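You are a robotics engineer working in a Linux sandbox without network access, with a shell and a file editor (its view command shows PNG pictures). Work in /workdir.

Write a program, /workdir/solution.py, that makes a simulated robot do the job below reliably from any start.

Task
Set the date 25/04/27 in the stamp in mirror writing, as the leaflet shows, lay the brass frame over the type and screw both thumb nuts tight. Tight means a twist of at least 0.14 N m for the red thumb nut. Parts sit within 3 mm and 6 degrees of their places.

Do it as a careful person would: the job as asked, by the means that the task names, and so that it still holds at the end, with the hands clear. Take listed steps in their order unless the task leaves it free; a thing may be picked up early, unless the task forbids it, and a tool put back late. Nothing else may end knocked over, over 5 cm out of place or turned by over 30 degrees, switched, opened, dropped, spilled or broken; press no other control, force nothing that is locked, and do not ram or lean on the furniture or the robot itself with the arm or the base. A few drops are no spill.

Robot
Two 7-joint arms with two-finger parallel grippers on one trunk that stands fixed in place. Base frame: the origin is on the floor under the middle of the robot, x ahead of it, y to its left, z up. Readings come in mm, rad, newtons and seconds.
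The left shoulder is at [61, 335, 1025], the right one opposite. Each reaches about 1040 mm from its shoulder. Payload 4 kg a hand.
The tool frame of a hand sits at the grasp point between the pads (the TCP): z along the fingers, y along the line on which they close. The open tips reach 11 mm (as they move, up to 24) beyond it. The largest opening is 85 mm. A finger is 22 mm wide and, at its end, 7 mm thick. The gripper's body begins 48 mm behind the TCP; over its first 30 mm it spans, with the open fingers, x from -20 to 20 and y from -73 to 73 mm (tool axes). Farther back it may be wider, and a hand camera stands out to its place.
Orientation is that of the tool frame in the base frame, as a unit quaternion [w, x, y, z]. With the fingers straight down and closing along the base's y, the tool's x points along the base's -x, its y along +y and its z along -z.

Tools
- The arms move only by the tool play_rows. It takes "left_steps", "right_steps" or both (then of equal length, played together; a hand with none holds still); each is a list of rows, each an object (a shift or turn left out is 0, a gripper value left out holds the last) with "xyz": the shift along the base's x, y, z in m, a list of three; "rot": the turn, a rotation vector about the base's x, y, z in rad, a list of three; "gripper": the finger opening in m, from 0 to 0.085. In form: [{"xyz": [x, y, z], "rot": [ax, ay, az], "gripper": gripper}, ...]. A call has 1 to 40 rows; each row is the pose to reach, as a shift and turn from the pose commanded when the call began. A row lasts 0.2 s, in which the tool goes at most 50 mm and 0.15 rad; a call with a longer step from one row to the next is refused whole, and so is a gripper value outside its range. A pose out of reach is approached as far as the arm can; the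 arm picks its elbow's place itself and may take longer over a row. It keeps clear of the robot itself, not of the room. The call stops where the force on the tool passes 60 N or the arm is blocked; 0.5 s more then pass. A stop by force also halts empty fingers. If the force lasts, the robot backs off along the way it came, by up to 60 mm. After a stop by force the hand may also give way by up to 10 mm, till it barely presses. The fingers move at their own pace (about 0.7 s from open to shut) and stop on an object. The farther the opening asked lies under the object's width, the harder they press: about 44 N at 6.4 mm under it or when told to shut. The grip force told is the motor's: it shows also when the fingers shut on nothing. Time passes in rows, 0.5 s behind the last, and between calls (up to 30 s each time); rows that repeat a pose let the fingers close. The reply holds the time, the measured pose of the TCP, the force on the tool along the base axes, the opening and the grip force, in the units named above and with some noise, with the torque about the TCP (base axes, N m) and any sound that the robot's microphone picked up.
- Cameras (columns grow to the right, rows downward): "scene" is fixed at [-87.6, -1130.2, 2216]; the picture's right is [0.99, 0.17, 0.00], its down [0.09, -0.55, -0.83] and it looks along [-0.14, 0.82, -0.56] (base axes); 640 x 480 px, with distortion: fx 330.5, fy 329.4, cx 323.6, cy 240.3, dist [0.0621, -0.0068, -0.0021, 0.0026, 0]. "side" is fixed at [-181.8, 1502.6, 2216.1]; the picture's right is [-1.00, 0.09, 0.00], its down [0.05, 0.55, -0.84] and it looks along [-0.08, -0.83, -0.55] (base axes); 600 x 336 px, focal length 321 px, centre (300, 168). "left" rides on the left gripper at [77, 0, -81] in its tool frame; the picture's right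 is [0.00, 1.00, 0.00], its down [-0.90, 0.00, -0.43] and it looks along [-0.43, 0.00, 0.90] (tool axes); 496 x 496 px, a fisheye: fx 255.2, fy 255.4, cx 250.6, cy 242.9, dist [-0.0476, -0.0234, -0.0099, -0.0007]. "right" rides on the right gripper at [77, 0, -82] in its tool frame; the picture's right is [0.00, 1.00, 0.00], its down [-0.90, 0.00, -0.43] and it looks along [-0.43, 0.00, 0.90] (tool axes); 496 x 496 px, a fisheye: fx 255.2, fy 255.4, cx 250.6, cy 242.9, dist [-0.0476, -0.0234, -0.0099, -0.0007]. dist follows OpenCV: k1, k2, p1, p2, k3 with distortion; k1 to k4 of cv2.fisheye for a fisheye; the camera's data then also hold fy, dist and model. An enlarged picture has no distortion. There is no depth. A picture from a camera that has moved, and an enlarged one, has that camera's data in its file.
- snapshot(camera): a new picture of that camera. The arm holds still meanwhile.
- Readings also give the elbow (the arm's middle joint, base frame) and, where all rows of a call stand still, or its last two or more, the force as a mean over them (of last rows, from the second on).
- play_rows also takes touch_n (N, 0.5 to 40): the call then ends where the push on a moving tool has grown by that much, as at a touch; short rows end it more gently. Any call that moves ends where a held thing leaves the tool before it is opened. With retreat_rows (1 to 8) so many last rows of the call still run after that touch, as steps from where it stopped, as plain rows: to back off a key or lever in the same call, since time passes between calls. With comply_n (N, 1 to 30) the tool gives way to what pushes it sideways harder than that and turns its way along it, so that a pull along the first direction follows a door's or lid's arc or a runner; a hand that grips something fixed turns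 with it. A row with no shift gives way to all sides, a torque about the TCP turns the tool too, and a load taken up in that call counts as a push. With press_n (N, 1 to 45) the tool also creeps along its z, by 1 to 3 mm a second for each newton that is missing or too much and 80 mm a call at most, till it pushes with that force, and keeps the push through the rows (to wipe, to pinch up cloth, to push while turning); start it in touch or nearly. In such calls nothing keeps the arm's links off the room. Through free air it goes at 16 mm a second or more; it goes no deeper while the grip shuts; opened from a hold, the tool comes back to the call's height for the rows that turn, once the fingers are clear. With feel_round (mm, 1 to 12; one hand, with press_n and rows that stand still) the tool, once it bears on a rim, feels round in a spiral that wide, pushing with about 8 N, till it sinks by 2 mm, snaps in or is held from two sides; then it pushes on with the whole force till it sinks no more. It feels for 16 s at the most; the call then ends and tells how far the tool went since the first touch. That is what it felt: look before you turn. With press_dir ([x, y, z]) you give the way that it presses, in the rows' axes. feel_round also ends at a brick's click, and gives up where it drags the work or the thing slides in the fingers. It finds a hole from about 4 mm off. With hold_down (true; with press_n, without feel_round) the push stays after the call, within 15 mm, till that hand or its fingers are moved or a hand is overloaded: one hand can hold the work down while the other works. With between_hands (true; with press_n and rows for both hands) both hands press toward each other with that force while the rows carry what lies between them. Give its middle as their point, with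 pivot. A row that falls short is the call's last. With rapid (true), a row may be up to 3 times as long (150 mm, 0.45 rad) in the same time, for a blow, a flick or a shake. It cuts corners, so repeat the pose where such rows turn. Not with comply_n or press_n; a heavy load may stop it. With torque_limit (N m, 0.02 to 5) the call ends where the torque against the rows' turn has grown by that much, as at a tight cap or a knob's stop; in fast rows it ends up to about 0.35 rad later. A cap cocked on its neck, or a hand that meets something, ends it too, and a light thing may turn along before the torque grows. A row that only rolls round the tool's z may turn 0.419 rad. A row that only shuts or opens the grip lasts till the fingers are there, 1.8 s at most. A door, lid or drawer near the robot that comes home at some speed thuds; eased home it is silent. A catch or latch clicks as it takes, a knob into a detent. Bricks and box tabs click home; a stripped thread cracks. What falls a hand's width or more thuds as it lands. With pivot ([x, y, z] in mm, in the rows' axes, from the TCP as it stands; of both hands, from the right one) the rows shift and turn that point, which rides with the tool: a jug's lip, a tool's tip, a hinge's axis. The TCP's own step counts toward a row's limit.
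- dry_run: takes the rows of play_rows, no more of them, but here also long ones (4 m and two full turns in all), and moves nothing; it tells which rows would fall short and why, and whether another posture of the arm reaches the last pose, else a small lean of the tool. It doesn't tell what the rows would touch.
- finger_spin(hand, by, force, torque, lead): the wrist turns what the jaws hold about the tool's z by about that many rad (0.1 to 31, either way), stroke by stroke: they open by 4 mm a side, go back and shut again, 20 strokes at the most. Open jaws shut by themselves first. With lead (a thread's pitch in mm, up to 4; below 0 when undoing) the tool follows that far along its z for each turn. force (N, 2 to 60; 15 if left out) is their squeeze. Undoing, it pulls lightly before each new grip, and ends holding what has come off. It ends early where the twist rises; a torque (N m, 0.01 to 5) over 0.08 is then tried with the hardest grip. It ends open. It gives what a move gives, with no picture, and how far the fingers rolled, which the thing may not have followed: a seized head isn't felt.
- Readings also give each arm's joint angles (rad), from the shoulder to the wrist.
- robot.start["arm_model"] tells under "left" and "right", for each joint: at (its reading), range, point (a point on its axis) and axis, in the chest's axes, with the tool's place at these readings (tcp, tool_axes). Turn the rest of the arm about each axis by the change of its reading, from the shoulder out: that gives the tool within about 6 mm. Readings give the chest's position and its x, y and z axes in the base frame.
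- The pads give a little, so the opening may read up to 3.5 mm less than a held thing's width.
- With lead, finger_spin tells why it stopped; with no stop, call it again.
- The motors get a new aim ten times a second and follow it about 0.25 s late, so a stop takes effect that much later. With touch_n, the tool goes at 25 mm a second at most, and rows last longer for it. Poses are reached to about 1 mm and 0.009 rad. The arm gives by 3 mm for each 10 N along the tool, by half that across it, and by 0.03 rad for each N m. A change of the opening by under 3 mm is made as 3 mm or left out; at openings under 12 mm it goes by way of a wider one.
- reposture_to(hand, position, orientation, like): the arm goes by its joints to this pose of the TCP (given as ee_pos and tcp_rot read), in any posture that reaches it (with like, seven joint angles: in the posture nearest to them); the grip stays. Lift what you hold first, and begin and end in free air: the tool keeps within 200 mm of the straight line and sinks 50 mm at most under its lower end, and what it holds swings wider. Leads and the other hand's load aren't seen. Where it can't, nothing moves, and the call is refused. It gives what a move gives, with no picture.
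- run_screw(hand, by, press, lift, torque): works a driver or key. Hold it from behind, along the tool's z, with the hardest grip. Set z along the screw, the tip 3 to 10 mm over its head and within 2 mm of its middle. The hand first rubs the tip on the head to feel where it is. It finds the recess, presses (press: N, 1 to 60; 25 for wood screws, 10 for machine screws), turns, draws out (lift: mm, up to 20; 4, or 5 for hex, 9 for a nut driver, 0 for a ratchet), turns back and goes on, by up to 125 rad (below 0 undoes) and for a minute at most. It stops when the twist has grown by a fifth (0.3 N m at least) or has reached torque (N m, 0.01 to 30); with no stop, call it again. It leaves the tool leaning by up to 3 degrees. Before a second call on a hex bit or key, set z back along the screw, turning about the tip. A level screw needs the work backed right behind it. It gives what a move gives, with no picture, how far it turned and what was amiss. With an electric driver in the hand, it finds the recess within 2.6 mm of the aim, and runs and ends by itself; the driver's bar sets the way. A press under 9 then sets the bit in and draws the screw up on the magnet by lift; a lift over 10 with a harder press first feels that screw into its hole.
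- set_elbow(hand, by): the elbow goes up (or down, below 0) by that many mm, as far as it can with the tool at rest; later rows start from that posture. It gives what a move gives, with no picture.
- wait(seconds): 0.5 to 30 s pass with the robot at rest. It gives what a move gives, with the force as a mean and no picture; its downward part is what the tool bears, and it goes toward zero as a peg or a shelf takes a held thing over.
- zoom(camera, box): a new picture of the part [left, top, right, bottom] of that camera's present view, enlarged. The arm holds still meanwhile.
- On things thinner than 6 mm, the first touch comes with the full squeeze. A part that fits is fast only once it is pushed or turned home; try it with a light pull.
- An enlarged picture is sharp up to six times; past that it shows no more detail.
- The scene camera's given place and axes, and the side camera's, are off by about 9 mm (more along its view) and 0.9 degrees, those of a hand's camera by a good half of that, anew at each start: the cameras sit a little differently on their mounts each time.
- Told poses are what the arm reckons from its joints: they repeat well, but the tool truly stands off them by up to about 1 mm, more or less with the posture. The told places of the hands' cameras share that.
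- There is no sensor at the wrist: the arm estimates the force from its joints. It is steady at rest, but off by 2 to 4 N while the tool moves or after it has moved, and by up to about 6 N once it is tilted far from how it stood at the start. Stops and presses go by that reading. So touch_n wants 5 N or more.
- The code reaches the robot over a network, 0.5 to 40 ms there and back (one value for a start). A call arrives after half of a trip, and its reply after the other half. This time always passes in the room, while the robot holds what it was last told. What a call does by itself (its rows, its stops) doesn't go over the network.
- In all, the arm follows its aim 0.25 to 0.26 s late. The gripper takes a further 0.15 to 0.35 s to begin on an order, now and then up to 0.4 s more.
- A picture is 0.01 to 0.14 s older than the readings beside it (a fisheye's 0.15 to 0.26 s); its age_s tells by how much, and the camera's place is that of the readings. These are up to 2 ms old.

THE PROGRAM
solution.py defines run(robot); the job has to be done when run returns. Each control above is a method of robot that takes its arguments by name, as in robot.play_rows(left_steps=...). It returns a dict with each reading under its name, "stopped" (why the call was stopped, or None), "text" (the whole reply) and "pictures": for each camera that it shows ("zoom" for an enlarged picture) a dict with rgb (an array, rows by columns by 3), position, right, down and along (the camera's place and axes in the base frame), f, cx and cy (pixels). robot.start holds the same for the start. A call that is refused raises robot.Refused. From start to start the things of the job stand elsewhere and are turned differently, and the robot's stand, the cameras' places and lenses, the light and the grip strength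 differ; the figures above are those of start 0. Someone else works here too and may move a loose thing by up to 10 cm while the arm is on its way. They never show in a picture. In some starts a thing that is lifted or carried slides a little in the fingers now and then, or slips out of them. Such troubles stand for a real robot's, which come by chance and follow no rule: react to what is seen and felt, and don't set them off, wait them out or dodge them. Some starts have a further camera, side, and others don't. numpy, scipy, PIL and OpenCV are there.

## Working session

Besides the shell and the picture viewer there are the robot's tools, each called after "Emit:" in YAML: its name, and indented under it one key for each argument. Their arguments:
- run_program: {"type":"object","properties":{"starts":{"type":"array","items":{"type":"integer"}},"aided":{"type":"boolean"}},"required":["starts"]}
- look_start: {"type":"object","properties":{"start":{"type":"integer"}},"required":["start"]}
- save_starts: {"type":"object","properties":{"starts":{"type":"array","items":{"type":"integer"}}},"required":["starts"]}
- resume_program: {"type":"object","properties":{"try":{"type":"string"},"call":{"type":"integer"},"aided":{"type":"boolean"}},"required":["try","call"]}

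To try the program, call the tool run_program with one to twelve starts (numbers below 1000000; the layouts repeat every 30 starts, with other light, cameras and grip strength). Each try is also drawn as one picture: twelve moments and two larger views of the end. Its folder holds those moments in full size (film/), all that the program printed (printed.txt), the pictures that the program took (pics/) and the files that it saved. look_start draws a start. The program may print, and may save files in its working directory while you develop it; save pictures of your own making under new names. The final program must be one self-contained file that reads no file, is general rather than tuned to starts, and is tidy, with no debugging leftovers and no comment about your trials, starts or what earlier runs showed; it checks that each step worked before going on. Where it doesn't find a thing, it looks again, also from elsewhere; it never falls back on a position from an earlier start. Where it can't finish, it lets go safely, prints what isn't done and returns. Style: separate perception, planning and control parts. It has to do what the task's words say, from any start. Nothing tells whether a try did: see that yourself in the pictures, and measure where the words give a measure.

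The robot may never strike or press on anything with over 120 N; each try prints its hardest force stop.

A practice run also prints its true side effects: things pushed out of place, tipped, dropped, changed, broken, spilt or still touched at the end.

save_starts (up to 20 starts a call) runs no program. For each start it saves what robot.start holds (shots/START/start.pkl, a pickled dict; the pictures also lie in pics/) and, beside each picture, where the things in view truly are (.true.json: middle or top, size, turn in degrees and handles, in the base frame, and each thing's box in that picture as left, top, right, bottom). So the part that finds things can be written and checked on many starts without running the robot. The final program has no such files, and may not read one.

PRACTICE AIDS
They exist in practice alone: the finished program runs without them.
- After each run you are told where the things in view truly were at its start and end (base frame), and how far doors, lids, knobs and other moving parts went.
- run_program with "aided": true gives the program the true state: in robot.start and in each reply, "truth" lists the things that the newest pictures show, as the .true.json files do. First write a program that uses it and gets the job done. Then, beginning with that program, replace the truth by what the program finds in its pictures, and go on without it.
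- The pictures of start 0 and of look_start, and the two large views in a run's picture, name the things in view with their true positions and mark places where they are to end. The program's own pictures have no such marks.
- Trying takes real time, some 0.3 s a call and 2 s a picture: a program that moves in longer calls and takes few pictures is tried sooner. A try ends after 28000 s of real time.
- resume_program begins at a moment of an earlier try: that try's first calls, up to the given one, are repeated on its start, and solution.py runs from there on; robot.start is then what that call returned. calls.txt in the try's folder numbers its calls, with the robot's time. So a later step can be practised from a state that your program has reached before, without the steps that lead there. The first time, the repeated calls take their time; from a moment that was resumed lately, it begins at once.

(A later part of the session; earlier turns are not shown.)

```bash
cd /workdir && wc -l src/*.py && cat build.sh && cat src/a_parts.py src/b_fit.py
```

```text
   128 src/a_parts.py
   419 src/b_fit.py
   242 src/c_find.py
   159 src/d_stray.py
   439 src/e_plan.py
   130 src/f_control.py
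   571 src/g_job.py
    75 src/z_devtap.py
  2163 total
#!/bin/bash
# build.sh [experiment file]; FINAL=1 leaves out the logging tap
cd /workdir
cat src/[a-h]_*.py $1 > solution.py
[ -z "$FINAL" ] && cat src/z_devtap.py >> solution.py
python3 -c "import ast;ast.parse(open('/workdir/solution.py').read())"
"""Sets a date in a stamp in mirror writing, lays the clamp frame on and tightens both thumb nuts.

The file has five parts: dimensions, perception, planning, control and the job's steps.
Lengths are in mm and angles in rad. A pose is a 4 x 4 matrix in the robot's base frame.
"""
from collections import Counter
from itertools import combinations, product

import cv2
import numpy as np
from scipy.spatial.transform import Rotation

# ======================================================================================
# Dimensions and geometry
# ======================================================================================

DATE = "25/04/27"
TABLE_HEIGHT = 720.0      # nominal; the height that counts is measured
MAT_HALF = (299.0, 168.0)     # the part of the green mat that lies free in front of the leaflet
BESIDE_MAT = 170.0        # the table goes on to the right of the mat

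# Each part's origin is the middle of its top face, with x along its row or its length.
HOLDER_HEIGHT, HOLDER_HALF = 33.6, (104.0, 22.0)
POCKET_PITCH, POCKET_HALF, POCKET_DEPTH = 18.0, (7.57, 12.03), 9.5
STUD_X, STUD_HEIGHT = 89.0, 17.45
TYPE_HEIGHT, STEM_HEIGHT, STEM_HALF, FOOT_HALF = 31.0, 19.0, (7.0, 8.5), (7.0, 11.5)
RACK_HALF, RACK_FLOOR = (118.0, 54.0), 8.0
FRAME_HALF, FRAME_THICKNESS, WINDOW_HALF = (104.0, 18.0), 5.0, (71.5, 9.5)
REST_HALF, REST_HEIGHT = (64.0, 25.0), 10.0
NUT_RADIUS, NUT_HEIGHT, THREAD_PITCH = 10.5, 12.0, 1.0
NUT_FLAT = np.pi / 4      # between the pads a nut behaves like an octagon

# Heights of the parts' top faces over the holder's, once they are in place.
FACE_SEAT = TYPE_HEIGHT - POCKET_DEPTH
FRAME_SEAT = FACE_SEAT - STEM_HEIGHT + FRAME_THICKNESS
NUT_SEAT = FRAME_SEAT + NUT_HEIGHT
THREAD_START = NUT_SEAT + 5.5

FULL_OPENING = 85.0
UP = np.array([0.0, 0.0, 1.0])
FINGERS_DOWN = np.diag([-1.0, 1.0, -1.0])


def tip_length(opening):
    """How far the finger tips reach beyond the TCP; they swing on 57.5 mm links."""
    return np.sqrt(57.5 ** 2 - (opening / 2 - 5.6) ** 2) - 33.0


def make_pose(position, rotation=np.eye(3)):
    pose = np.eye(4)
    pose[:3, :3], pose[:3, 3] = rotation, position
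    return pose


def turn(vector):
    return Rotation.from_rotvec(vector).as_matrix()


def turn_vector(rotation):
    return Rotation.from_matrix(rotation).as_rotvec()


def level_pose(position, yaw=0.0):
    return make_pose(position, turn(UP * yaw))


def nudge(delta):
    """The pose for a shift (first three values) and a turn (last three)."""
    return make_pose(delta[:3], turn(delta[3:]))


def difference(pose, other):
    """The nudge that takes `pose` to `other`, in the axes of `pose`."""
    between = np.linalg.inv(pose) @ other
    return np.r_[between[:3, 3], turn_vector(between[:3, :3])]


def shifted(pose, by):
    return make_pose(pose[:3, 3] + by, pose[:3, :3])


def at_height(pose, height):
    return shifted(pose, (height - pose[2, 3]) * UP)


def distance(pose, other):
    """The distance between two poses as seen from above."""
    return np.linalg.norm(pose[:2, 3] - other[:2, 3])


def transform(pose, points):
    return np.asarray(points, float) @ pose[:3, :3].T + pose[:3, 3]


def yaw_of(pose):
    return np.arctan2(pose[1, 0], pose[0, 0])


def tilt_of(pose):
    return np.arccos(np.clip(pose[2, 2], -1, 1))


def wrap(angle, period=2 * np.pi):
    return (angle + period / 2) % period - period / 2


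def heading(yaw):
    return np.array([np.cos(yaw), np.sin(yaw), 0.0])


def box_corners(low, high):
    return np.array([[x, y, z] for x in (low[0], high[0]) for y in (low[1], high[1])
                     for z in (low[2], high[2])], float)


def type_seat(index):
    """Mirror writing runs from right to left, so the first character lies at the holder's +x end."""
    return make_pose([(3.5 - index) * POCKET_PITCH, 0, FACE_SEAT])


def nut_seat(end, height=NUT_SEAT):
    return make_pose([end * STUD_X, 0, height])


class Trouble(Exception):
    """A step did not work out."""


# ======================================================================================
# Perception: pictures, outlines of the parts, and fitting the one to the other
# ======================================================================================

BRIGHT, DARK = (0.58, 0.58, 0.58), (-0.58, -0.58, -0.58)
WHITE, RED, ANY = (0.0, 0.3, 1.0), (0.8, -0.9, -0.3), (0.0, 0.0, 0.0)
YELLOW, GREEN = (0.41, 0.41, -0.82), (0.0, 1.0, 0.0)


class View:
    """A picture, with the camera's pose and the solids of the gripper that hide part of it."""

    def __init__(self, picture, camera, tool, opening):
        self.rgb = picture["rgb"]
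        self.lens = picture
        self.camera, self.tool, self.opening = camera, tool, opening
        self.solids = [(tool, gripper_boxes(opening))]

    def tinted(self, gain):
        return View({**self.lens, "rgb": self.rgb * gain}, self.camera, self.tool, self.opening)

    def project(self, points):
        return project(self.lens, self.camera, points)

    def sees(self, points, solids=(), border=3):
        pixels = self.project(points)
        height, width = self.rgb.shape[:2]
        seen = np.all((pixels > border) & (pixels < [width - 1 - border, height - 1 - border]), axis=1)
        if is_fisheye(self.lens):
            seen &= np.hypot(*(pixels - [self.lens["cx"], self.lens["cy"]]).T) < 0.47 * width
        for pose, boxes in [*self.solids, *solids]:
            seen[seen] = ~blocked(self.camera[:3, 3], points[seen], pose, boxes)
        return seen

    def pixels_per_mm(self, point):
        return self.lens["f"] / max(20.0, (point - self.camera[:3, 3]) @ self.camera[:3, 2])


def is_fisheye(lens):
    return lens.get("model") == "fisheye"


def project(lens, camera, points):
    x, y, z = ((points - camera[:3, 3]) @ camera[:3, :3]).T
    if is_fisheye(lens):
        radius = np.hypot(x, y) + 1e-9
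        angle = np.minimum(np.arctan2(radius, z), 1.3)
        scale = angle * np.polyval([*lens["dist"][::-1], 1.0], angle ** 2) / radius
    else:
        scale = 1.0 / np.maximum(z, 1e-3)
    return np.stack([lens["cx"] + lens["f"] * x * scale,
                     lens["cy"] + lens.get("fy", lens["f"]) * y * scale], axis=1)


def blocked(eye, points, pose, boxes):
    """Which of the points lie behind one of the boxes (given in the axes of `pose`)."""
    inverse = np.linalg.inv(pose)
    start = transform(inverse, eye)
    rays = transform(inverse, points) - start
    rays[np.abs(rays) < 1e-9] = 1e-9
    hidden = np.zeros(len(points), bool)
    for low, high in boxes:
        first, second = (np.array(low) - start) / rays, (np.array(high) - start) / rays
        enter, leave = np.minimum(first, second).max(axis=1), np.maximum(first, second).min(axis=1)
        hidden |= (enter < leave) & (enter < 1.0) & (leave > 0.0)
    return hidden


def with_mirrored(boxes):
    return boxes + [((low[0], -high[1], low[2]), (high[0], -low[1], high[2])) for low, high in boxes]


def finger_boxes(opening):
    half, tip = opening / 2, tip_length(opening)
    return with_mirrored([((-11.5, half - 0.2, tip - 38), (11.5, half + 7.5, tip - 1)),
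                          ((-9, half + 6, tip - 40), (9, half + 17, tip - 7)),
                          ((-21, half + 1, tip - 56), (21, half + 30, tip - 37))])


def gripper_boxes(opening):
    links = with_mirrored([((-21, opening / 4, -62), (21, 76, tip_length(opening) - 50))])
    return finger_boxes(opening) + links + [((-40, -45, -140), (40, 45, -56))]


class Outline:
    """A part's edges as samples. Each knows its direction and the colour of the face that it bounds."""

    def __init__(self, boxes=()):
        self.boxes = list(boxes)
        self.points, self.tangents, self.inward, self.colours, self.walls = (np.zeros((0, 3)) for _ in range(5))
        self.play = np.zeros(0)

    def add(self, points, tangents, inward, colour, wall):
        """Where a `wall` of the face's own colour is in sight below an edge, its foot is the edge."""
        for name, values in (("points", points), ("tangents", tangents), ("inward", inward),
                             ("colours", colour), ("walls", -wall * UP)):
            setattr(self, name, np.vstack([getattr(self, name), np.broadcast_to(values, points.shape)]))
        self.play = np.r_[self.play, np.zeros(len(points))]

    def line(self, start, end, count, inward=UP, colour=ANY, wall=0.0):
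        start, end = np.array(start, float), np.array(end, float)
        shares = (np.arange(count)[:, None] + 1.0) / (count + 1)
        self.add(start + (end - start) * shares, (end - start) / np.linalg.norm(end - start), inward, colour, wall)

    def rectangle(self, centre, half, counts, colour=ANY, wall=0.0):
        (x, y, z), (a, b) = centre, half
        for side in (-1, 1):
            self.line((x - a, y + side * b, z), (x + a, y + side * b, z), counts[0], (0, -side, 0), colour, wall)
            self.line((x + side * a, y - b, z), (x + side * a, y + b, z), counts[1], (-side, 0, 0), colour, wall)

    def circle(self, centre, radius, count, colour=ANY, wall=0.0, arc=2 * np.pi):
        angles = arc * ((np.arange(count) + 0.5) / count - 0.5)
        outward = np.stack([np.cos(angles), np.sin(angles), 0 * angles], axis=1)
        self.add(centre + radius * outward, np.cross(UP, outward), -outward, colour, wall)

    def include(self, other, place, edges=True, play=0.0):
        """Adds a part that lies within `play` of this place; without its edges it only hides what is behind."""
        self.boxes += [(np.add(low, place[:3, 3]), np.add(high, place[:3, 3])) for low, high in other.boxes]
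        if edges:
            self.points = np.vstack([self.points, other.points + place[:3, 3]])
            self.play = np.r_[self.play, other.play + play]
            for name in ("tangents", "inward", "colours", "walls"):
                setattr(self, name, np.vstack([getattr(self, name), getattr(other, name)]))

    def seen_from(self, eye):
        """The samples' places for a camera at `eye`, in the part's axes."""
        facing = np.sum((eye - self.points) * self.inward, axis=1) < 0
        return self.points + self.walls * facing[:, None]


def finger_outline(opening):
    outline, tip = Outline(), tip_length(opening)
    for side in (-1, 1):
        face, out = side * (opening / 2 + 0.1), np.array([0, side, 0])
        rubber, back = face + side * 1.4, face + side * 6.4
        outline.line((11, rubber, tip - 38), (11, rubber, tip - 5), 14, out, BRIGHT)
        outline.line((11, back, tip - 37), (11, back, tip - 14), 10, -out, BRIGHT)
        outline.line((11, rubber, tip - 37.7), (11, back, tip - 37.7), 5)
        outline.line((10, face, tip - 2.35), (10, back, tip - 2.35), 6, -UP)
        outline.line((-11, face, tip - 30), (-11, face, tip - 5), 10, (1, 0, 0), DARK)
        outline.line((-6, face, tip), (6, face, tip), 5, -UP, DARK)
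    return outline


def stud_outline():
    outline = Outline([((-3.5, -3.5, 0.5), (3.5, 3.5, STUD_HEIGHT - 1.5))])
    outline.circle((0, 0, STUD_HEIGHT), 2.0, 12)
    return outline


def face_outline():
    (a, b), foot = STEM_HALF, FOOT_HALF[1]
    outline = Outline([((0.6 - a, 0.6 - b, -STEM_HEIGHT), (a - 0.6, b - 0.6, -0.6)),
                       ((0.6 - a, 0.6 - foot, 0.6 - TYPE_HEIGHT), (a - 0.6, foot - 0.6, -0.6 - STEM_HEIGHT))])
    outline.rectangle((0, 0, 0), (7.0, 8.3), (7, 8), WHITE, wall=0.8)
    return outline


def oval(y, a, b):
    return [(a * np.sin(angle), y + b * np.cos(angle)) for angle in np.linspace(0, 2 * np.pi, 17)]


# The characters' strokes, as they print.
STROKES = {
    "0": oval(0, 4.0, 6.0),
    "1": [(-2.7, 3.2), (1, 6), (1, -6)],
    "2": [(-3.8, 3.3), (-2.8, 4.9), (-0.7, 6), (1.6, 5.7), (3.3, 4.4), (3.8, 2.5), (3.2, 0.8), (-4, -6), (4, -6)],
    "3": [(-3.4, 4.7), (-0.5, 6), (2.5, 4.9), (3.1, 2.8), (1.2, 0.5), (-0.6, 0.3), (1.7, -0.1), (3.8, -2.6),
          (2.5, -5.2), (-0.5, -6.1), (-4, -4.2)],
    "4": [(2, -6), (2, 5.8), (-4.3, -2.4), (4.5, -2.4)],
    "5": [(3.5, 6), (-2.9, 6), (-3.1, 0.5), (-0.6, 1.5), (1.7, 1.1), (3.5, -0.3), (4.1, -2.5), (3.2, -4.6),
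          (1.1, -5.9), (-1.7, -5.8), (-3.7, -4.1)],
    "7": [(-4.2, 6), (4, 6), (-1.2, -6)],
    "8": oval(3.1, 3.4, 2.8)[:9] + oval(-2.9, 4.0, 3.1) + oval(3.1, 3.4, 2.8)[8:],
    "/": [(2.5, 6), (-2.5, -6)],
}


def type_outline(character):
    """A type with its foot and its mirrored character, whose round strokes are seen slantwise along x."""
    outline, (a, foot) = face_outline(), FOOT_HALF
    for side in (-1, 1):
        x, bottom = side * (a - 0.1), 0.4 - TYPE_HEIGHT
        outline.line((x, -foot, bottom), (x, foot, bottom), 10, UP, YELLOW)
        for y in (0.2 - foot, foot - 0.2):
            outline.line((x, y, bottom), (x, y, -STEM_HEIGHT), 6, (0, -np.sign(y), 0), YELLOW)
    corners = np.array([(-x, y, 0.6) for x, y in STROKES[character]])
    for start, end in zip(corners, corners[1:]):
        length = np.linalg.norm(end - start)
        for across in np.cross([UP, -UP], end - start) / length:
            edge = across * [1.45, 1, 0] / np.linalg.norm(across * [1.2, 1, 0])
            outline.line(start + edge, end + edge, max(1, int(length / 1.2) - 1), -across, DARK)
    return outline


def frame_outline():
    (a, b), (c, d), low = FRAME_HALF, WINDOW_HALF, 0.6 - FRAME_THICKNESS
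    outline = Outline([((0.6 - a, d + 0.6, low), (a - 0.6, b - 0.7, -0.6)),
                       ((0.6 - a, 0.7 - b, low), (a - 0.6, -d - 0.6, -0.6)),
                       ((c + 0.6, -d - 1, low), (a - 0.7, d + 1, -0.6)),
                       ((0.7 - a, -d - 1, low), (-c - 0.6, d + 1, -0.6))])
    outline.rectangle((0, 0, 0), (103.7, 17.75), (44, 10))
    outline.rectangle((0, 0, 0), WINDOW_HALF, (30, 6))
    for x in (-STUD_X, STUD_X):
        outline.circle((x, 0, 0), 3.75, 16)
    return outline


def bush_outline():
    """The brass bush in a nut's top."""
    outline = Outline()
    outline.circle((0, 0, 0), 5.2, 24, GREEN)
    outline.circle((0, 0, 0), 3.27, 18, DARK)
    return outline


def nut_outline():
    outline = bush_outline()
    outline.boxes = [((-a, -b, 1.5 - NUT_HEIGHT), (a, b, -1.5)) for a, b in ((8.6, 3.6), (3.6, 8.6), (6.6, 6.6))]
    outline.circle((0, 0, -0.9), 10.4, 28, RED, wall=11.35)
    return outline


def tip_outline():
    """What shows of a stud's tip down in a nut's bore: its rim on the side away from the camera."""
    outline = Outline()
    outline.circle((0, 0, 0), 2.0, 13, BRIGHT, arc=2.1)
    return outline


STUD, FACE, FRAME = stud_outline(), face_outline(), frame_outline()
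NUT, BUSH, TIP = nut_outline(), bush_outline(), tip_outline()


def stamp_outline(types=0, frame=False, nuts=()):
    """The holder with its first so many types, perhaps the frame, and nuts at these ends."""
    outline = Outline()
    if frame:
        rim = Outline(FRAME.boxes)      # the window's edges are not to be told from the types'
        for height in (0.0, 0.3 - FRAME_THICKNESS):
            rim.rectangle((0, 0, height), (103.7, 17.75), (30, 10))
        outline.include(rim, make_pose(FRAME_SEAT * UP), play=0.4)
    else:
        outline.rectangle((0, 0, 0), (102.84, 18.77), (40, 10))
    for index in range(types):
        outline.include(FACE, type_seat(index), edges=types == len(DATE), play=0.5)
    for index in range(types, len(DATE)):
        outline.rectangle((type_seat(index)[0, 3], 0, 0), POCKET_HALF, (3, 5), DARK)
    for end in (-1, 1):
        if end in nuts:
            outline.boxes.append(((end * STUD_X - 11, -11, FRAME_SEAT), (end * STUD_X + 11, 11, THREAD_START)))
        else:
            outline.include(STUD, nut_seat(end, 0), play=0.4 * frame)
    return outline


class EdgeSearch:
    """How strong an edge one picture shows at each distance from the expected edges of a part."""

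    def __init__(self, view, outline, pose, reach, solids):
        local = outline.seen_from(transform(np.linalg.inv(pose), view.camera[:3, 3]))
        points = transform(pose, local)
        seen = view.sees(points, [*solids, (pose, outline.boxes)])
        points, local = points[seen], local[seen]
        self.count = len(points)
        if not self.count:
            return
        self.scale = view.pixels_per_mm(points.mean(axis=0))
        self.play = outline.play[seen] * self.scale
        pixels = view.project(points)

        def pixel_motion(directions):
            return (view.project(points + 0.01 * directions @ pose[:3, :3].T) - pixels) / 0.01

        along = pixel_motion(outline.tangents[seen])
        along /= np.linalg.norm(along, axis=1, keepdims=True) + 1e-9
        normal = np.stack([-along[:, 1], along[:, 0]], axis=1)
        normal *= np.where(np.sum(normal * pixel_motion(outline.inward[seen]), axis=1) < 0, -1, 1)[:, None]
        by_shift = np.stack([np.sum(normal * pixel_motion(axis), axis=1) for axis in np.eye(3)], axis=1)
        self.jacobian = np.hstack([by_shift, np.cross(local, by_shift)])

        span = max(2.5, reach * self.scale, 2 * self.play.max())
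        self.step = max(0.4, span / 40)
        offsets = np.arange(-np.ceil(span / self.step) - 1, np.ceil(span / self.step) + 1.5) * self.step
        blur = max(0.9, 0.7 * self.step)
        image = cv2.GaussianBlur(np.sqrt(view.rgb.astype(np.float32) + 4), (0, 0), blur)
        values = 0.0
        for aside in np.array([-1, 0, 1]) * np.clip(0.25 * self.scale, 0.7, 2.0):
            grid = (pixels + aside * along)[:, None] + offsets[:, None] * normal[:, None]
            values = values + cv2.remap(image, grid.astype(np.float32), None, cv2.INTER_LINEAR,
                                        borderMode=cv2.BORDER_REPLICATE) / 3
        slope = (values[:, 2:] - values[:, :-2]) * blur / self.step
        colours = outline.colours[seen]
        strength = np.where(colours.any(axis=1)[:, None], np.einsum("nmc,nc->nm", slope, colours).clip(0),
                            np.linalg.norm(slope, axis=2))
        self.offsets, self.raw = offsets[1:-1], strength
        self.strength = strength / (strength + 1.0)

    def support(self, deltas):
        """The summed edge strength under the outline after each of these nudges."""
        columns = np.rint((deltas @ self.jacobian.T - self.offsets[0]) / self.step).astype(int)
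        inside = (columns >= 0) & (columns < len(self.offsets))
        return (self.strength[np.arange(self.count), columns * inside] * inside).sum(axis=1)

    def nearest(self, width):
        """Each sample's offset to the best edge near it, in pixels, and that edge's strength."""
        raw, rows = self.raw, np.arange(self.count)
        peaks = (raw[:, 1:-1] >= raw[:, :-2]) & (raw[:, 1:-1] > raw[:, 2:])
        scores = peaks * self.strength[:, 1:-1] * np.exp(-0.5 * (self.offsets[1:-1] / width[:, None]) ** 2)
        best = scores.argmax(axis=1) + 1
        before, here, after = (raw[rows, best + k] for k in (-1, 0, 1))
        between = np.clip(0.5 * (after - before) / (2 * here - before - after + 1e-9), -0.5, 0.5)
        return self.offsets[best] + between * self.step, self.strength[rows, best] * (scores.max(axis=1) > 0)


class Fit:
    """A fitted pose, the share of the visible samples that found their edge, and their number."""

    def __init__(self, pose, quality, count):
        self.pose, self.quality, self.count = pose, quality, count
        self.good = quality >= 0.6 and count >= 12


def edge_searches(views, outline, pose, reach, solids):
    searches = [EdgeSearch(view, outline, pose, reach, solids) for view in views]
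    return [search for search in searches if search.count]


def sweep_pose(views, outline, pose, ranges, solids=()):
    """Tries a grid of nudges within `ranges` and returns the pose whose edges are best supported."""
    ranges = np.array(ranges, float)
    size = np.linalg.norm(outline.points, axis=1).max()
    extents = ranges * [1, 1, 1, size, size, size]
    searches = edge_searches(views, outline, pose, np.linalg.norm(extents) + 0.5, solids)
    step = max(0.15, (np.prod(2 * extents[extents > 0]) / 6000) ** (1 / np.count_nonzero(extents)))
    axes = [np.linspace(-limit, limit, 2 * int(np.ceil(extent / step)) + 1) for limit, extent in zip(ranges, extents)]
    deltas = np.stack(np.meshgrid(*axes), axis=-1).reshape(-1, 6)
    if not searches:
        return pose
    return pose @ nudge(deltas[sum(search.support(deltas) for search in searches).argmax()])


def fit_pose(views, outline, pose, freedom, solids=(), prior=None, widths=(0.8, 0.5, 0.3, 0.2, 0.2)):
    """Draws the outline onto the edges in the pictures; `freedom` is the prior's spread per axis."""
    prior = pose if prior is None else prior
    stiffness = 1.0 / np.maximum(freedom, [1e-4, 1e-4, 1e-4, 1e-7, 1e-7, 1e-7]) ** 2
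    quality, count = 0.0, 0
    for width in widths:
        matrix, vector, hits = np.diag(stiffness), stiffness * difference(pose, prior), []
        for search in edge_searches(views, outline, pose, 2.5 * width, solids):
            pixels = np.hypot(max(1.0, width * search.scale), search.play)
            offsets, strength = search.nearest(pixels)
            variance = 0.6 ** 2 + (0.1 * search.scale) ** 2 + (0.5 * search.play) ** 2
            weights = strength / (1 + (1.5 * offsets / pixels) ** 2) ** 2 / variance
            matrix += search.jacobian.T @ (weights[:, None] * search.jacobian)
            vector += search.jacobian.T @ (weights * offsets)
            hits.extend((strength > 0.2) & (np.abs(offsets) < max(0.8, 0.3 * search.scale) + search.play))
        if not hits:
            break
        pose = pose @ nudge(np.linalg.solve(matrix, vector))
        quality, count = float(np.mean(hits)), len(hits)
    return Fit(pose, quality, count)


def measure(view, outline, guess, ranges, freedom, solids=()):
    """Searches within `ranges` of the guess, then fits finely."""
    return fit_pose([view], outline, sweep_pose([view], outline, guess, ranges, solids), freedom, solids, guess)


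def track(view, outline, guess, near, far, solids=()):
    """Measures a part that should be where it was. `near` and `far` are (ranges, freedom)."""
    fit = measure(view, outline, guess, *near, solids)
    if fit.quality < 0.85:
        wider = measure(view, outline, guess, *far, solids)
        wider = measure(view, outline, wider.pose, np.divide(far[0], 4), far[1], solids)
        if wider.good and wider.quality > fit.quality + 0.1:
            return wider
    return fit


def track_held(view, outline, guess, freedom):
    """Measures a part between the fingers, where it may have slid down."""
    slid = sweep_pose([view], outline, guess @ make_pose(-4.0 * UP), [0, 0, 6, 0, 0, 0])
    if abs(difference(guess, slid)[2]) < 0.9:
        return measure(view, outline, guess, [0.7, 0, 0, 0, 0, 0], freedom)
    return fit_pose([view], outline, slid, [0.15, freedom[1], 3.0, *freedom[3:]])


def follow_turn(view, outline, pose, pivot, limit):
    """The pose of a part that may have turned about `pivot`, by any angle up to `limit`."""
    guesses = [pose @ pivot @ level_pose([0, 0, 0], angle) @ np.linalg.inv(pivot)
               for angle in np.linspace(0, limit, int(abs(limit) / 0.05) + 1)]
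    fits = [measure(view, outline, guess, [2, 2, 0, 0, 0, 0], [2, 2, 0.3, 0, 0, 0.03]) for guess in guesses]
    return max(fits, key=lambda fit: fit.quality * fit.count).pose if limit else pose


def nut_gap(view, seat):
    """How far a nut stands over its seat, or None. Near the seat, the stud's tip in its bore tells exactly."""
    nut = measure(view, NUT, shifted(seat, 3 * UP), [1, 1, 4, 0, 0, 0], [0.5, 0.5, 4, 0, 0, 0])
    if not nut.good:
        return None
    gap = nut.pose[2, 3] - seat[2, 3]
    bush = measure(view, BUSH, nut.pose, [1, 1, 0, 0, 0, 0], [2, 2, 0, 0, 0, 0])
    tip = measure(view, TIP, shifted(bush.pose, -3.5 * UP), [0, 0, 2.5, 0, 0, 0], [0, 0, 3, 0, 0, 0])
    exact = (bush.pose - tip.pose)[2, 3] + STUD_HEIGHT - NUT_SEAT
    return exact if gap < 3.5 and tip.good and abs(exact - gap) < 1.6 else gap - 1.0


def fit_fingers(views):
    """Where the told camera sees the open fingers; this shows how it really sits on its mount."""
    outline, tool = finger_outline(views[0].opening), views[0].tool
    for view in views:
        view.solids = []
    pose = sweep_pose(views, outline, tool, [18, 18, 18, 0, 0, 0])
    pose = sweep_pose(views, outline, pose, [3, 3, 3, 0, 0, 0])
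    return fit_pose(views, outline, pose, [10, 10, 10, 0.012, 0.012, 0.012], prior=tool,
                    widths=(0.8, 0.6, 0.4, 0.3, 0.2, 0.15, 0.15))
```

```bash
cd /workdir && cat src/c_find.py src/d_stray.py
```

```text
# ======================================================================================
# Perception: finding the mat and the parts on it
# ======================================================================================

SOLID = (0, 0)            # a shape without a hole


class TopView:
    """Pictures redrawn on a level plane. Columns run along the x of `pose`, rows against its y."""

    def __init__(self, views, pose, half, step, solids=()):
        self.pose, self.step = pose, step
        self.middle = np.floor(np.array(half) / step)
        columns, rows = np.meshgrid(*(np.arange(2 * count + 1) for count in self.middle))
        points = self.place(np.stack([columns.ravel(), rows.ravel()], axis=1))
        total, weights = np.zeros((*rows.shape, 3)), np.zeros((*rows.shape, 1))
        for view in views:
            nearness = 200.0 / np.linalg.norm(points - view.camera[:3, 3], axis=1)
            weight = (view.sees(points, solids) * nearness ** 8).reshape(weights.shape)
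            blur = np.clip(0.35 * step * view.pixels_per_mm(pose[:3, 3]), 0.3, 3.0)
            pixels = view.project(points).reshape(*rows.shape, 2).astype(np.float32)
            picture = cv2.GaussianBlur(view.rgb.astype(np.float32), (0, 0), blur)
            total += weight * cv2.remap(picture, pixels, None, cv2.INTER_LINEAR)
            weights += weight
        self.seen = weights[..., 0] > 0
        self.rgb = (total / np.maximum(weights, 1e-12)).astype(np.float32)

    def place(self, pixels):
        flat = (np.asarray(pixels, float) - self.middle) * [self.step, -self.step]
        return transform(self.pose, np.concatenate([flat, np.zeros_like(flat[..., :1])], axis=-1))

    def pixel(self, points):
        return transform(np.linalg.inv(self.pose), points)[..., :2] / [self.step, -self.step] + self.middle


def tints(rgb):
    """How much greener than red, and than blue, each pixel is, whatever its brightness."""
    logs = np.log(rgb + 8.0)
    return logs[..., 1] - logs[..., 0], logs[..., 1] - logs[..., 2]


def disc(radius):
    return cv2.getStructuringElement(cv2.MORPH_ELLIPSE, (2 * int(radius) + 1,) * 2)


def mat_mask(top):
    """The pixels that show the green mat, judged against the neutral surfaces in the same picture."""
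    over_red, over_blue = tints(cv2.GaussianBlur(top.rgb, (0, 0), 1.0))
    pale = top.seen & (top.rgb[..., 1] > 50) & (np.abs(over_red - over_blue) < 0.3)
    if not pale.any():
        return pale
    green = over_red + over_blue
    neutral, greenest = np.percentile(green[pale], [20, 97])
    mask = pale & (green > neutral + max(0.045, 0.55 * (greenest - neutral))) & (green < greenest + 0.1)
    return cv2.morphologyEx(mask.astype(np.uint8), cv2.MORPH_OPEN, disc(8 / top.step)) > 0


def shape_mask(step, yaw, half, hole):
    """A rectangle with a rectangular hole, turned by `yaw`, as weights that add up to one."""
    count = int(np.hypot(*half) / step) + 1
    right, up = np.meshgrid(np.arange(-count, count + 1) * step, np.arange(count, -count - 1, -1) * step)
    x, y = np.abs(right * np.cos(yaw) + up * np.sin(yaw)), np.abs(up * np.cos(yaw) - right * np.sin(yaw))
    inside, cut = (np.clip(np.minimum(a - x, b - y) / step + 0.5, 0, 1) for a, b in (half, hole))
    mask = inside * (1 - cut * (hole[0] > 0))
    return (mask / mask.sum()).astype(np.float32)


def match_shape(top, terms, yaw_step, count=1, apart=40.0):
    """The best places, as (score, pose), for a pattern whose terms are (weight, map, half, hole)."""
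    best = np.full(top.seen.shape, -np.inf, np.float32)
    yaws = np.zeros_like(best)
    for yaw in np.arange(0, np.pi, yaw_step):
        score = sum(weight * cv2.filter2D(values.astype(np.float32), -1, shape_mask(top.step, yaw, half, hole),
                                          borderType=cv2.BORDER_CONSTANT)
                    for weight, values, half, hole in terms)
        yaws[score > best] = yaw
        best = np.maximum(best, score)
    found = []
    for _ in range(count):
        _, score, _, pixel = cv2.minMaxLoc(best)
        found.append((score, level_pose(top.place(pixel), yaw_of(top.pose) + yaws[pixel[::-1]])))
        cv2.circle(best, pixel, int(apart / top.step), -1e6, -1)
    return found


def facing(pose, yaw):
    """The pose of a part that looks the same from both ends, with its x nearest to `yaw`."""
    return pose if abs(wrap(yaw_of(pose) - yaw)) <= np.pi / 2 else pose @ level_pose([0, 0, 0], np.pi)


def find_mat(views):
    """The pose of the mat's free part: x to the right along its front edge, y away from the robot."""
    tops = [TopView([view], level_pose([500, 0, TABLE_HEIGHT]), (600, 1000), 6.0) for view in views]
    green = np.any([mat_mask(top) for top in tops], axis=0)
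    wider = (MAT_HALF[0] + 50, MAT_HALF[1] + 50)
    score, pose = match_shape(tops[0], [(1, green, MAT_HALF, SOLID), (-1, green, wider, MAT_HALF)], 0.03)[0]
    return facing(pose, np.arctan2(pose[1, 3], pose[0, 3]) - np.pi / 2) if score > 0.2 else None


def ramp(values, low, high):
    return np.clip((values - low) / (high - low), 0, 1)


# These four want colours that are balanced so that the mat is mid grey.
def darkness(rgb):
    return -np.log((rgb[..., 1] + 8) / 168)


def wooden(rgb):
    over_red, over_blue = tints(rgb)
    return ramp(np.minimum(-over_red, over_blue), 0.06, 0.14)


def brassy(rgb):
    over_red, over_blue = tints(rgb)
    return ramp(over_blue + 0.7 * over_red, 0.12, 0.35)


def painted(rgb):
    over_red, over_blue = tints(rgb)
    return ramp(-over_red - np.maximum(over_blue, 0), 0.2, 0.5)


class Survey:
    """Finds the parts roughly, by their shapes and by their colours relative to the mat's."""

    def __init__(self, views, mat):
        tops = [TopView([view], mat, MAT_HALF, 6.0) for view in views]
        gains = [160.0 / np.median(top.rgb[top.seen], axis=0) if top.seen.any() else np.ones(3) for top in tops]
        self.mat, self.gain = mat, np.median(gains, axis=0)
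        self.views = [view.tinted(gain) for view, gain in zip(views, gains)]

    def top(self, height, step, solids=()):
        return TopView(self.views, self.mat @ make_pose([BESIDE_MAT / 2, 0, height]),
                       (MAT_HALF[0] + BESIDE_MAT / 2 + 10, MAT_HALF[1] + 10), step, solids)

    def best(self, top, terms, least, count):
        found = match_shape(top, terms, 0.035, count)
        return [facing(pose, yaw_of(self.mat)) for score, pose in found if score > least]

    def racks(self):
        top = self.top(RACK_FLOOR, 3.0)
        wood = wooden(top.rgb)
        return self.best(top, [(1, wood, RACK_HALF, SOLID), (-1, wood, np.add(RACK_HALF, 10), RACK_HALF)], 0.45, 1)

    def holders(self):
        top = self.top(HOLDER_HEIGHT, 2.5)
        (over_red, over_blue), dark = tints(top.rgb), darkness(top.rgb) * top.seen
        steel = ramp(over_blue, 0.08, -0.03) * ramp(over_red, 0.02, -0.04) * ramp(dark, 0.8, 0.4)
        row, ends = (72, POCKET_HALF[1]), ((102, 17), (74, 30))
        return self.best(top, [(1, ramp(dark, 0.3, 1.0), row, SOLID), (1, steel, *ends),
                               (-1, ramp(dark, 0.3, 1.0), *ends), (-0.5, steel, (118, 17), (106, 30))], 0.7, 2)

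    def frames(self, height=REST_HEIGHT + FRAME_THICKNESS, least=0.4):
        top = self.top(height, 2.5)
        brass = brassy(top.rgb)
        return self.best(top, [(1, brass, FRAME_HALF, WINDOW_HALF),
                               (-1, brass, np.add(FRAME_HALF, 10), np.add(FRAME_HALF, 3))], least, 2)

    def nuts(self, solids=()):
        top = self.top(NUT_HEIGHT, 1.5, solids)
        paint = painted(top.rgb) * ramp(darkness(top.rgb), 1.7, 1.3)
        found = match_shape(top, [(1, paint, (9, 9), (3, 3)), (-1, paint, (20, 20), (14, 14))], np.pi, 4, 15.0)
        return [pose for score, pose in found if score > 0.35]

    def lumps(self, solids):
        """Small things on the table, other than these solids; any part is redder than the mat round it."""
        grown = [(pose, [(np.subtract(low, 4), np.add(high, 4)) for low, high in boxes]) for pose, boxes in solids]
        top = self.top(12.0, 1.5, grown)
        red = np.clip(100 - 400 * tints(top.rgb)[0], 0, 255).astype(np.uint8)
        odd = ramp(cv2.subtract(red, cv2.medianBlur(red, 41)) / 400, 0.04, 0.1) * ramp(darkness(top.rgb), 1.5, 1.1)
        found = match_shape(top, [(1, odd, (7, 7), SOLID), (-3, odd, (32, 32), (26, 26))], np.pi, 4, 25.0)
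        return [pose for score, pose in found if score > 0.35]


FACE_STEP = 0.5


def face_picture(strokes):
    """A type's face as it looks from above: the character mirrored, black on white."""
    picture = np.ones((31 * 5, 25 * 5), np.float32)
    points = np.array(strokes) * -5 / FACE_STEP + [62, 77]
    cv2.polylines(picture, [np.rint(points).astype(np.int32)], False, 0.0, int(9.5 / FACE_STEP))
    return cv2.GaussianBlur(cv2.resize(picture, (25, 31), interpolation=cv2.INTER_AREA), (0, 0), 0.7)


FACES = {character: face_picture(strokes) for character, strokes in STROKES.items()}


def evened(grey, stroke):
    """Each pixel's brightness relative to the ground round it; this takes shadows out and keeps dark strokes."""
    ground = cv2.morphologyEx(grey, cv2.MORPH_CLOSE, disc(stroke / FACE_STEP))
    return grey / (cv2.GaussianBlur(ground, (0, 0), 1.0) + 1)


def read_face(top, grey, pixel, yaws):
    """The best (score, character, pose) for a type's face near this pixel of a top view in grey."""
    best = (-1.0, None, None)
    for yaw in yaws:
        c, s = np.cos(yaw), np.sin(yaw)
        warp = np.array([[c, s, pixel[0] - 18 * c - 21 * s], [-s, c, pixel[1] + 18 * s - 21 * c]])
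        patch = cv2.warpAffine(grey, warp, (37, 43), flags=cv2.INTER_LINEAR | cv2.WARP_INVERSE_MAP)
        for character, face in FACES.items():
            _, score, _, (x, y) = cv2.minMaxLoc(cv2.matchTemplate(patch, face, cv2.TM_CCOEFF_NORMED))
            score += 0.03 * c       # characters that look the same upside down count as upright
            if score > best[0]:
                best = (score, character, level_pose(top.place(warp @ [x + 12, y + 15, 1]), yaw_of(top.pose) + yaw))
    return best


def read_types(views, pose, half):
    """The (character, pose) of all types with faces in a rectangle around `pose`, the clearest first."""
    top = TopView(views, pose, half, FACE_STEP)
    shade = evened(cv2.GaussianBlur(top.rgb[..., 2], (0, 0), 0.8), 2.5)
    grey, found, tried = top.rgb.mean(axis=2), [], []
    for level in (0.7, 0.55, 0.8, 0.4):
        ink = (top.seen & (shade < level)).astype(np.uint8)
        for left, upper, width, height, area in cv2.connectedComponentsWithStats(ink)[2][1:]:
            middle = np.array([left + (width - 1) / 2, upper + (height - 1) / 2])
            if (not 9 < max(width, height) * FACE_STEP < 19 or area * FACE_STEP ** 2 < 14
                    or any(np.linalg.norm(middle - other) < radius for other, radius in tried)):
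                continue
            score, character, place = read_face(top, grey, middle, np.radians(np.arange(0, 360, 6)))
            tried.append((middle, (10.0 if score > 0.86 else 1.5) / FACE_STEP))
            if score > 0.86:
                found.append((score, character, place))
    return [entry[1:] for entry in sorted(found, key=lambda entry: -entry[0])]


def shows_character(view, pose, character):
    """Whether a face with this character lies at this pose, the right way up."""
    top = TopView([view], pose, (12, 12), FACE_STEP)
    score, read, place = read_face(top, evened(top.rgb.mean(axis=2), 2.0), top.middle, [0.0])
    return read == character and score > 0.8 and distance(place, pose) < 1.7


def characters_set(view, holder):
    """How many of the date's characters, from the first on, show in their pockets."""
    return next((index for index, character in enumerate(DATE)
                 if not shows_character(view, holder @ type_seat(index), character)), len(DATE))


# ======================================================================================
# Perception: parts that have fallen and may lie any way up
# ======================================================================================

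class Body:
    """A part as it looks from any side: its edges, and spots that have its colour (1) or have not (-1).

    `turns` are the rotations to try in a search, `step` is the search's grain and `half` its field of view.
    `holds` are the ways to take the part, as (middle of the grip, closing direction, width).
    """

    def __init__(self, colour, height, boxes, turns, step, half, holds):
        self.colour, self.middle, self.outline = colour, -height / 2 * UP, Outline(boxes)
        self.turns, self.step, self.half, self.holds = turns, step, half, holds
        self.spots, self.signs = np.zeros((0, 3)), np.zeros(0)

    def paint(self, sign, *groups):
        spots = np.vstack(groups)
        self.spots, self.signs = np.vstack([self.spots, spots]), np.r_[self.signs, np.full(len(spots), sign)]

    def block(self, low, high):
        for start, end in combinations(box_corners(low, high), 2):
            if np.count_nonzero(end - start) == 1:
                self.outline.line(start, end, int(np.linalg.norm(end - start) / 3))


def all_turns(spins):
    """Rotations that point a part's z every way, each with these spins about it."""
    return [turn(UP * yaw) @ turn([0, tilt, 0]) @ turn(UP * spin) for tilt in np.linspace(0, np.pi, 16)
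            for yaw in np.linspace(0, 2 * np.pi, int(31 * np.sin(tilt)) + 1, endpoint=False) for spin in spins]


def ring(radius, height, count):
    return np.array([radius * heading(yaw) + height * UP for yaw in np.arange(count) * 2 * np.pi / count])


def type_body():
    (a, b), foot, (x, y, z) = STEM_HALF, FOOT_HALF[1], np.eye(3)
    holds = [(-8 * z, y, 2 * b), (-11 * z, x, 2 * a), (-15 * z, z, TYPE_HEIGHT + 1)]
    body = Body(wooden, TYPE_HEIGHT, FACE.boxes, all_turns(np.arange(12) * np.pi / 12), 1.0, (40, 40), holds)
    body.block((-a, -b, -STEM_HEIGHT), (a, b, 0))
    body.block((-a, -foot, -TYPE_HEIGHT), (a, foot, -STEM_HEIGHT))
    body.paint(1, box_corners((-a, -5, -14), (a, 5, -5)), box_corners((-4, -b, -14), (4, b, -5)),
               box_corners((-a, -7, -28), (a, 7, -22)), box_corners((-4, -foot, -28), (4, foot, -22)),
               ring(5.0, -TYPE_HEIGHT, 4))
    body.paint(-1, ring(3.0, 0, 4), ring(6.0, 0, 8))
    return body


def nut_body():
    holds = [(-NUT_HEIGHT / 2 * UP, heading(yaw), 2 * NUT_RADIUS) for yaw in np.arange(8) * np.pi / 8]
    body = Body(painted, NUT_HEIGHT, NUT.boxes, all_turns([0.0]), 0.7, (36, 36), holds)
    for radius, height, count in ((10.4, -0.5, 24), (10.4, 0.4 - NUT_HEIGHT, 24), (5.2, 0, 12), (3.3, 0, 8),
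                                  (3.5, -NUT_HEIGHT, 8)):
        body.outline.circle((0, 0, height), radius, count)
    body.paint(1, ring(8.0, 0, 8), ring(10.4, -3, 10), ring(10.4, -9, 10), ring(8.0, -NUT_HEIGHT, 8),
               ring(4.6, -NUT_HEIGHT, 12))
    body.paint(-1, ring(4.3, 0, 12))
    return body


def frame_body():
    """The frame is long and flat: it lies near level, and its heading is known roughly beforehand."""
    turns = [turn(UP * yaw) @ turn([0, pitch, 0]) @ turn([roll, 0, 0]) for yaw in np.linspace(-0.16, 0.16, 9)
             for pitch in np.linspace(-0.4, 0.4, 17) for roll in np.linspace(-0.8, 0.8, 9)]
    holds = [(np.array([x, 0, -2.5]), np.array([0, 1, 0]), 2 * FRAME_HALF[1]) for x in (0, -25, 25)]
    body = Body(brassy, FRAME_THICKNESS, [], turns, 1.5, (125, 45), holds)
    body.outline.include(FRAME, np.eye(4))
    body.outline.rectangle((0, 0, 0.3 - FRAME_THICKNESS), (103.7, 17.75), (20, 4))
    body.paint(1, [(x, y, 0) for x in np.linspace(-96, 96, 16) for y in (-14, 14)])
    return body


TYPE_BODY, NUT_BODY, FRAME_BODY = type_body(), nut_body(), frame_body()


class Evidence:
    """One picture as maps of edges by their direction, and of colour, on a plane that faces the camera."""
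    DIRECTIONS = 12

    def __init__(self, view, body, centre, shifts):
        self.eye, self.body, self.centre = view.camera[:3, 3], body, centre
        self.plane = make_pose(centre, Rotation.align_vectors([self.eye - centre], [UP])[0].as_matrix())
        self.cells = np.rint(self.flatten(centre + shifts)).astype(int)
        self.span = np.abs(self.cells).max()
        half = (self.span + 2) * body.step + 1.4 * np.linalg.norm(body.outline.points - body.middle, axis=1).max()
        top = TopView([view], self.plane, (half, half), body.step)
        slopes = np.gradient(np.sqrt(top.rgb + 4), axis=(1, 0))
        across = [np.linalg.norm(slopes[0] * np.sin(angle) - slopes[1] * np.cos(angle), axis=2)
                  for angle in np.arange(self.DIRECTIONS) * np.pi / self.DIRECTIONS]
        edges = (np.array(across) - np.roll(across, self.DIRECTIONS // 2, axis=0)).clip(0)
        maps = [cv2.GaussianBlur(cv2.dilate(edge / (edge + 0.3), disc(1)), (0, 0), 0.8) - 0.3 for edge in edges]
        colour = body.colour(top.rgb) - 0.5
        maps = (np.array([*maps, colour, -colour]) * cv2.erode(top.seen.astype(np.uint8), disc(2))).astype(np.float32)
        self.windows = np.lib.stride_tricks.sliding_window_view(maps, (2 * self.span + 1,) * 2, axis=(1, 2))
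        self.corner = top.middle - self.span

    def flatten(self, points):
        """Where points appear on the plane, in pixels from its middle."""
        local = (points - self.centre) @ self.plane[:3, :3]
        return local[:, :2] / [self.body.step, -self.body.step] / (
            1 - local[:, 2:] / np.linalg.norm(self.eye - self.centre))

    def scores(self, pose):
        """How well the picture shows the part at this pose, moved by each of the shifts."""
        body, outline = self.body, self.body.outline
        points = transform(pose, np.vstack([outline.points, body.spots]))
        pixels, edges = self.flatten(points), len(outline.points)
        along = self.flatten(points[:edges] + outline.tangents @ pose[:3, :3].T) - pixels[:edges]
        layers = np.r_[np.rint(np.arctan2(along[:, 1], along[:, 0]) / np.pi * self.DIRECTIONS) % self.DIRECTIONS,
                       self.DIRECTIONS + (body.signs < 0)]
        seen = ~blocked(self.eye, points, pose, outline.boxes)
        columns, rows = np.rint(pixels[seen] + self.corner).astype(int).T
        total = self.windows[layers[seen].astype(int), rows, columns].sum(axis=0)
        return total[self.cells[:, 1] + self.span, self.cells[:, 0] + self.span]


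def colour_match(views, body, pose, solids=()):
    """How well each visible spot agrees with the pictures, from -1 to 1; first those of the part's colour."""
    agreement, signs, points = [], [], transform(pose, body.spots)
    for view in views:
        seen = view.sees(points, [*solids, (pose, body.outline.boxes)])
        columns, rows = np.rint(view.project(points[seen])).astype(int).T
        agreement.extend((2 * body.colour(view.rgb[rows, columns]) - 1) * body.signs[seen])
        signs.extend(body.signs[seen])
    return [np.array(agreement)[np.array(signs) == sign] for sign in (1, -1)]


def rough_poses(views, body, place, taken):
    """The likeliest few poses of a part whose middle lies near this place and away from those `taken`."""
    centre, axes = place[:3, 3], [np.arange(-reach, reach + 0.1, 1.5 * body.step) for reach in (21, 21, 15)]
    shifts = np.stack(np.meshgrid(*axes), axis=-1).reshape(-1, 3) @ place[:3, :3].T
    for other in taken:
        shifts = shifts[np.linalg.norm(centre + shifts - other, axis=1) > 12]
    evidence, guesses, chosen = [Evidence(view, body, centre, shifts) for view in views], [], []
    for rotation in place[:3, :3] @ body.turns:
        pose = make_pose(centre, rotation) @ make_pose(-body.middle)
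        scores = sum(one.scores(pose) for one in evidence)
        guesses.append((scores.max(), shifted(pose, shifts[scores.argmax()])))
    for _, pose in sorted(guesses, key=lambda guess: -guess[0]):
        if len(chosen) < 16 and all(np.linalg.norm(difference(pose, other) / np.repeat([6, 0.4], 3)) > 1
                                    for other in chosen):
            chosen.append(pose)
    return chosen


def find_body(views, body, place, solids, taken):
    """The pose of a part that lies near this place, any way up, or None."""
    found = []
    for guess in rough_poses(views, body, place, taken):
        fit = fit_pose(views, body.outline, guess, np.repeat([5, 0.3], 3), solids,
                       widths=np.array([1.6, 1.3, 1.0, 0.7, 0.5, 0.3, 0.3]) * max(1, body.step))
        own, other = colour_match(views, body, fit.pose, solids)
        if fit.quality > 0.45 and own.sum() > 0.25 * len(own) and (body is NUT_BODY or other.sum() >= 0):
            found.append((fit.count * (fit.quality - 0.4) + own.sum() + other.sum(), fit.pose))
    merit, pose = max(found, key=lambda entry: entry[0], default=(0, None))
    return pose if merit > 70 else None
```

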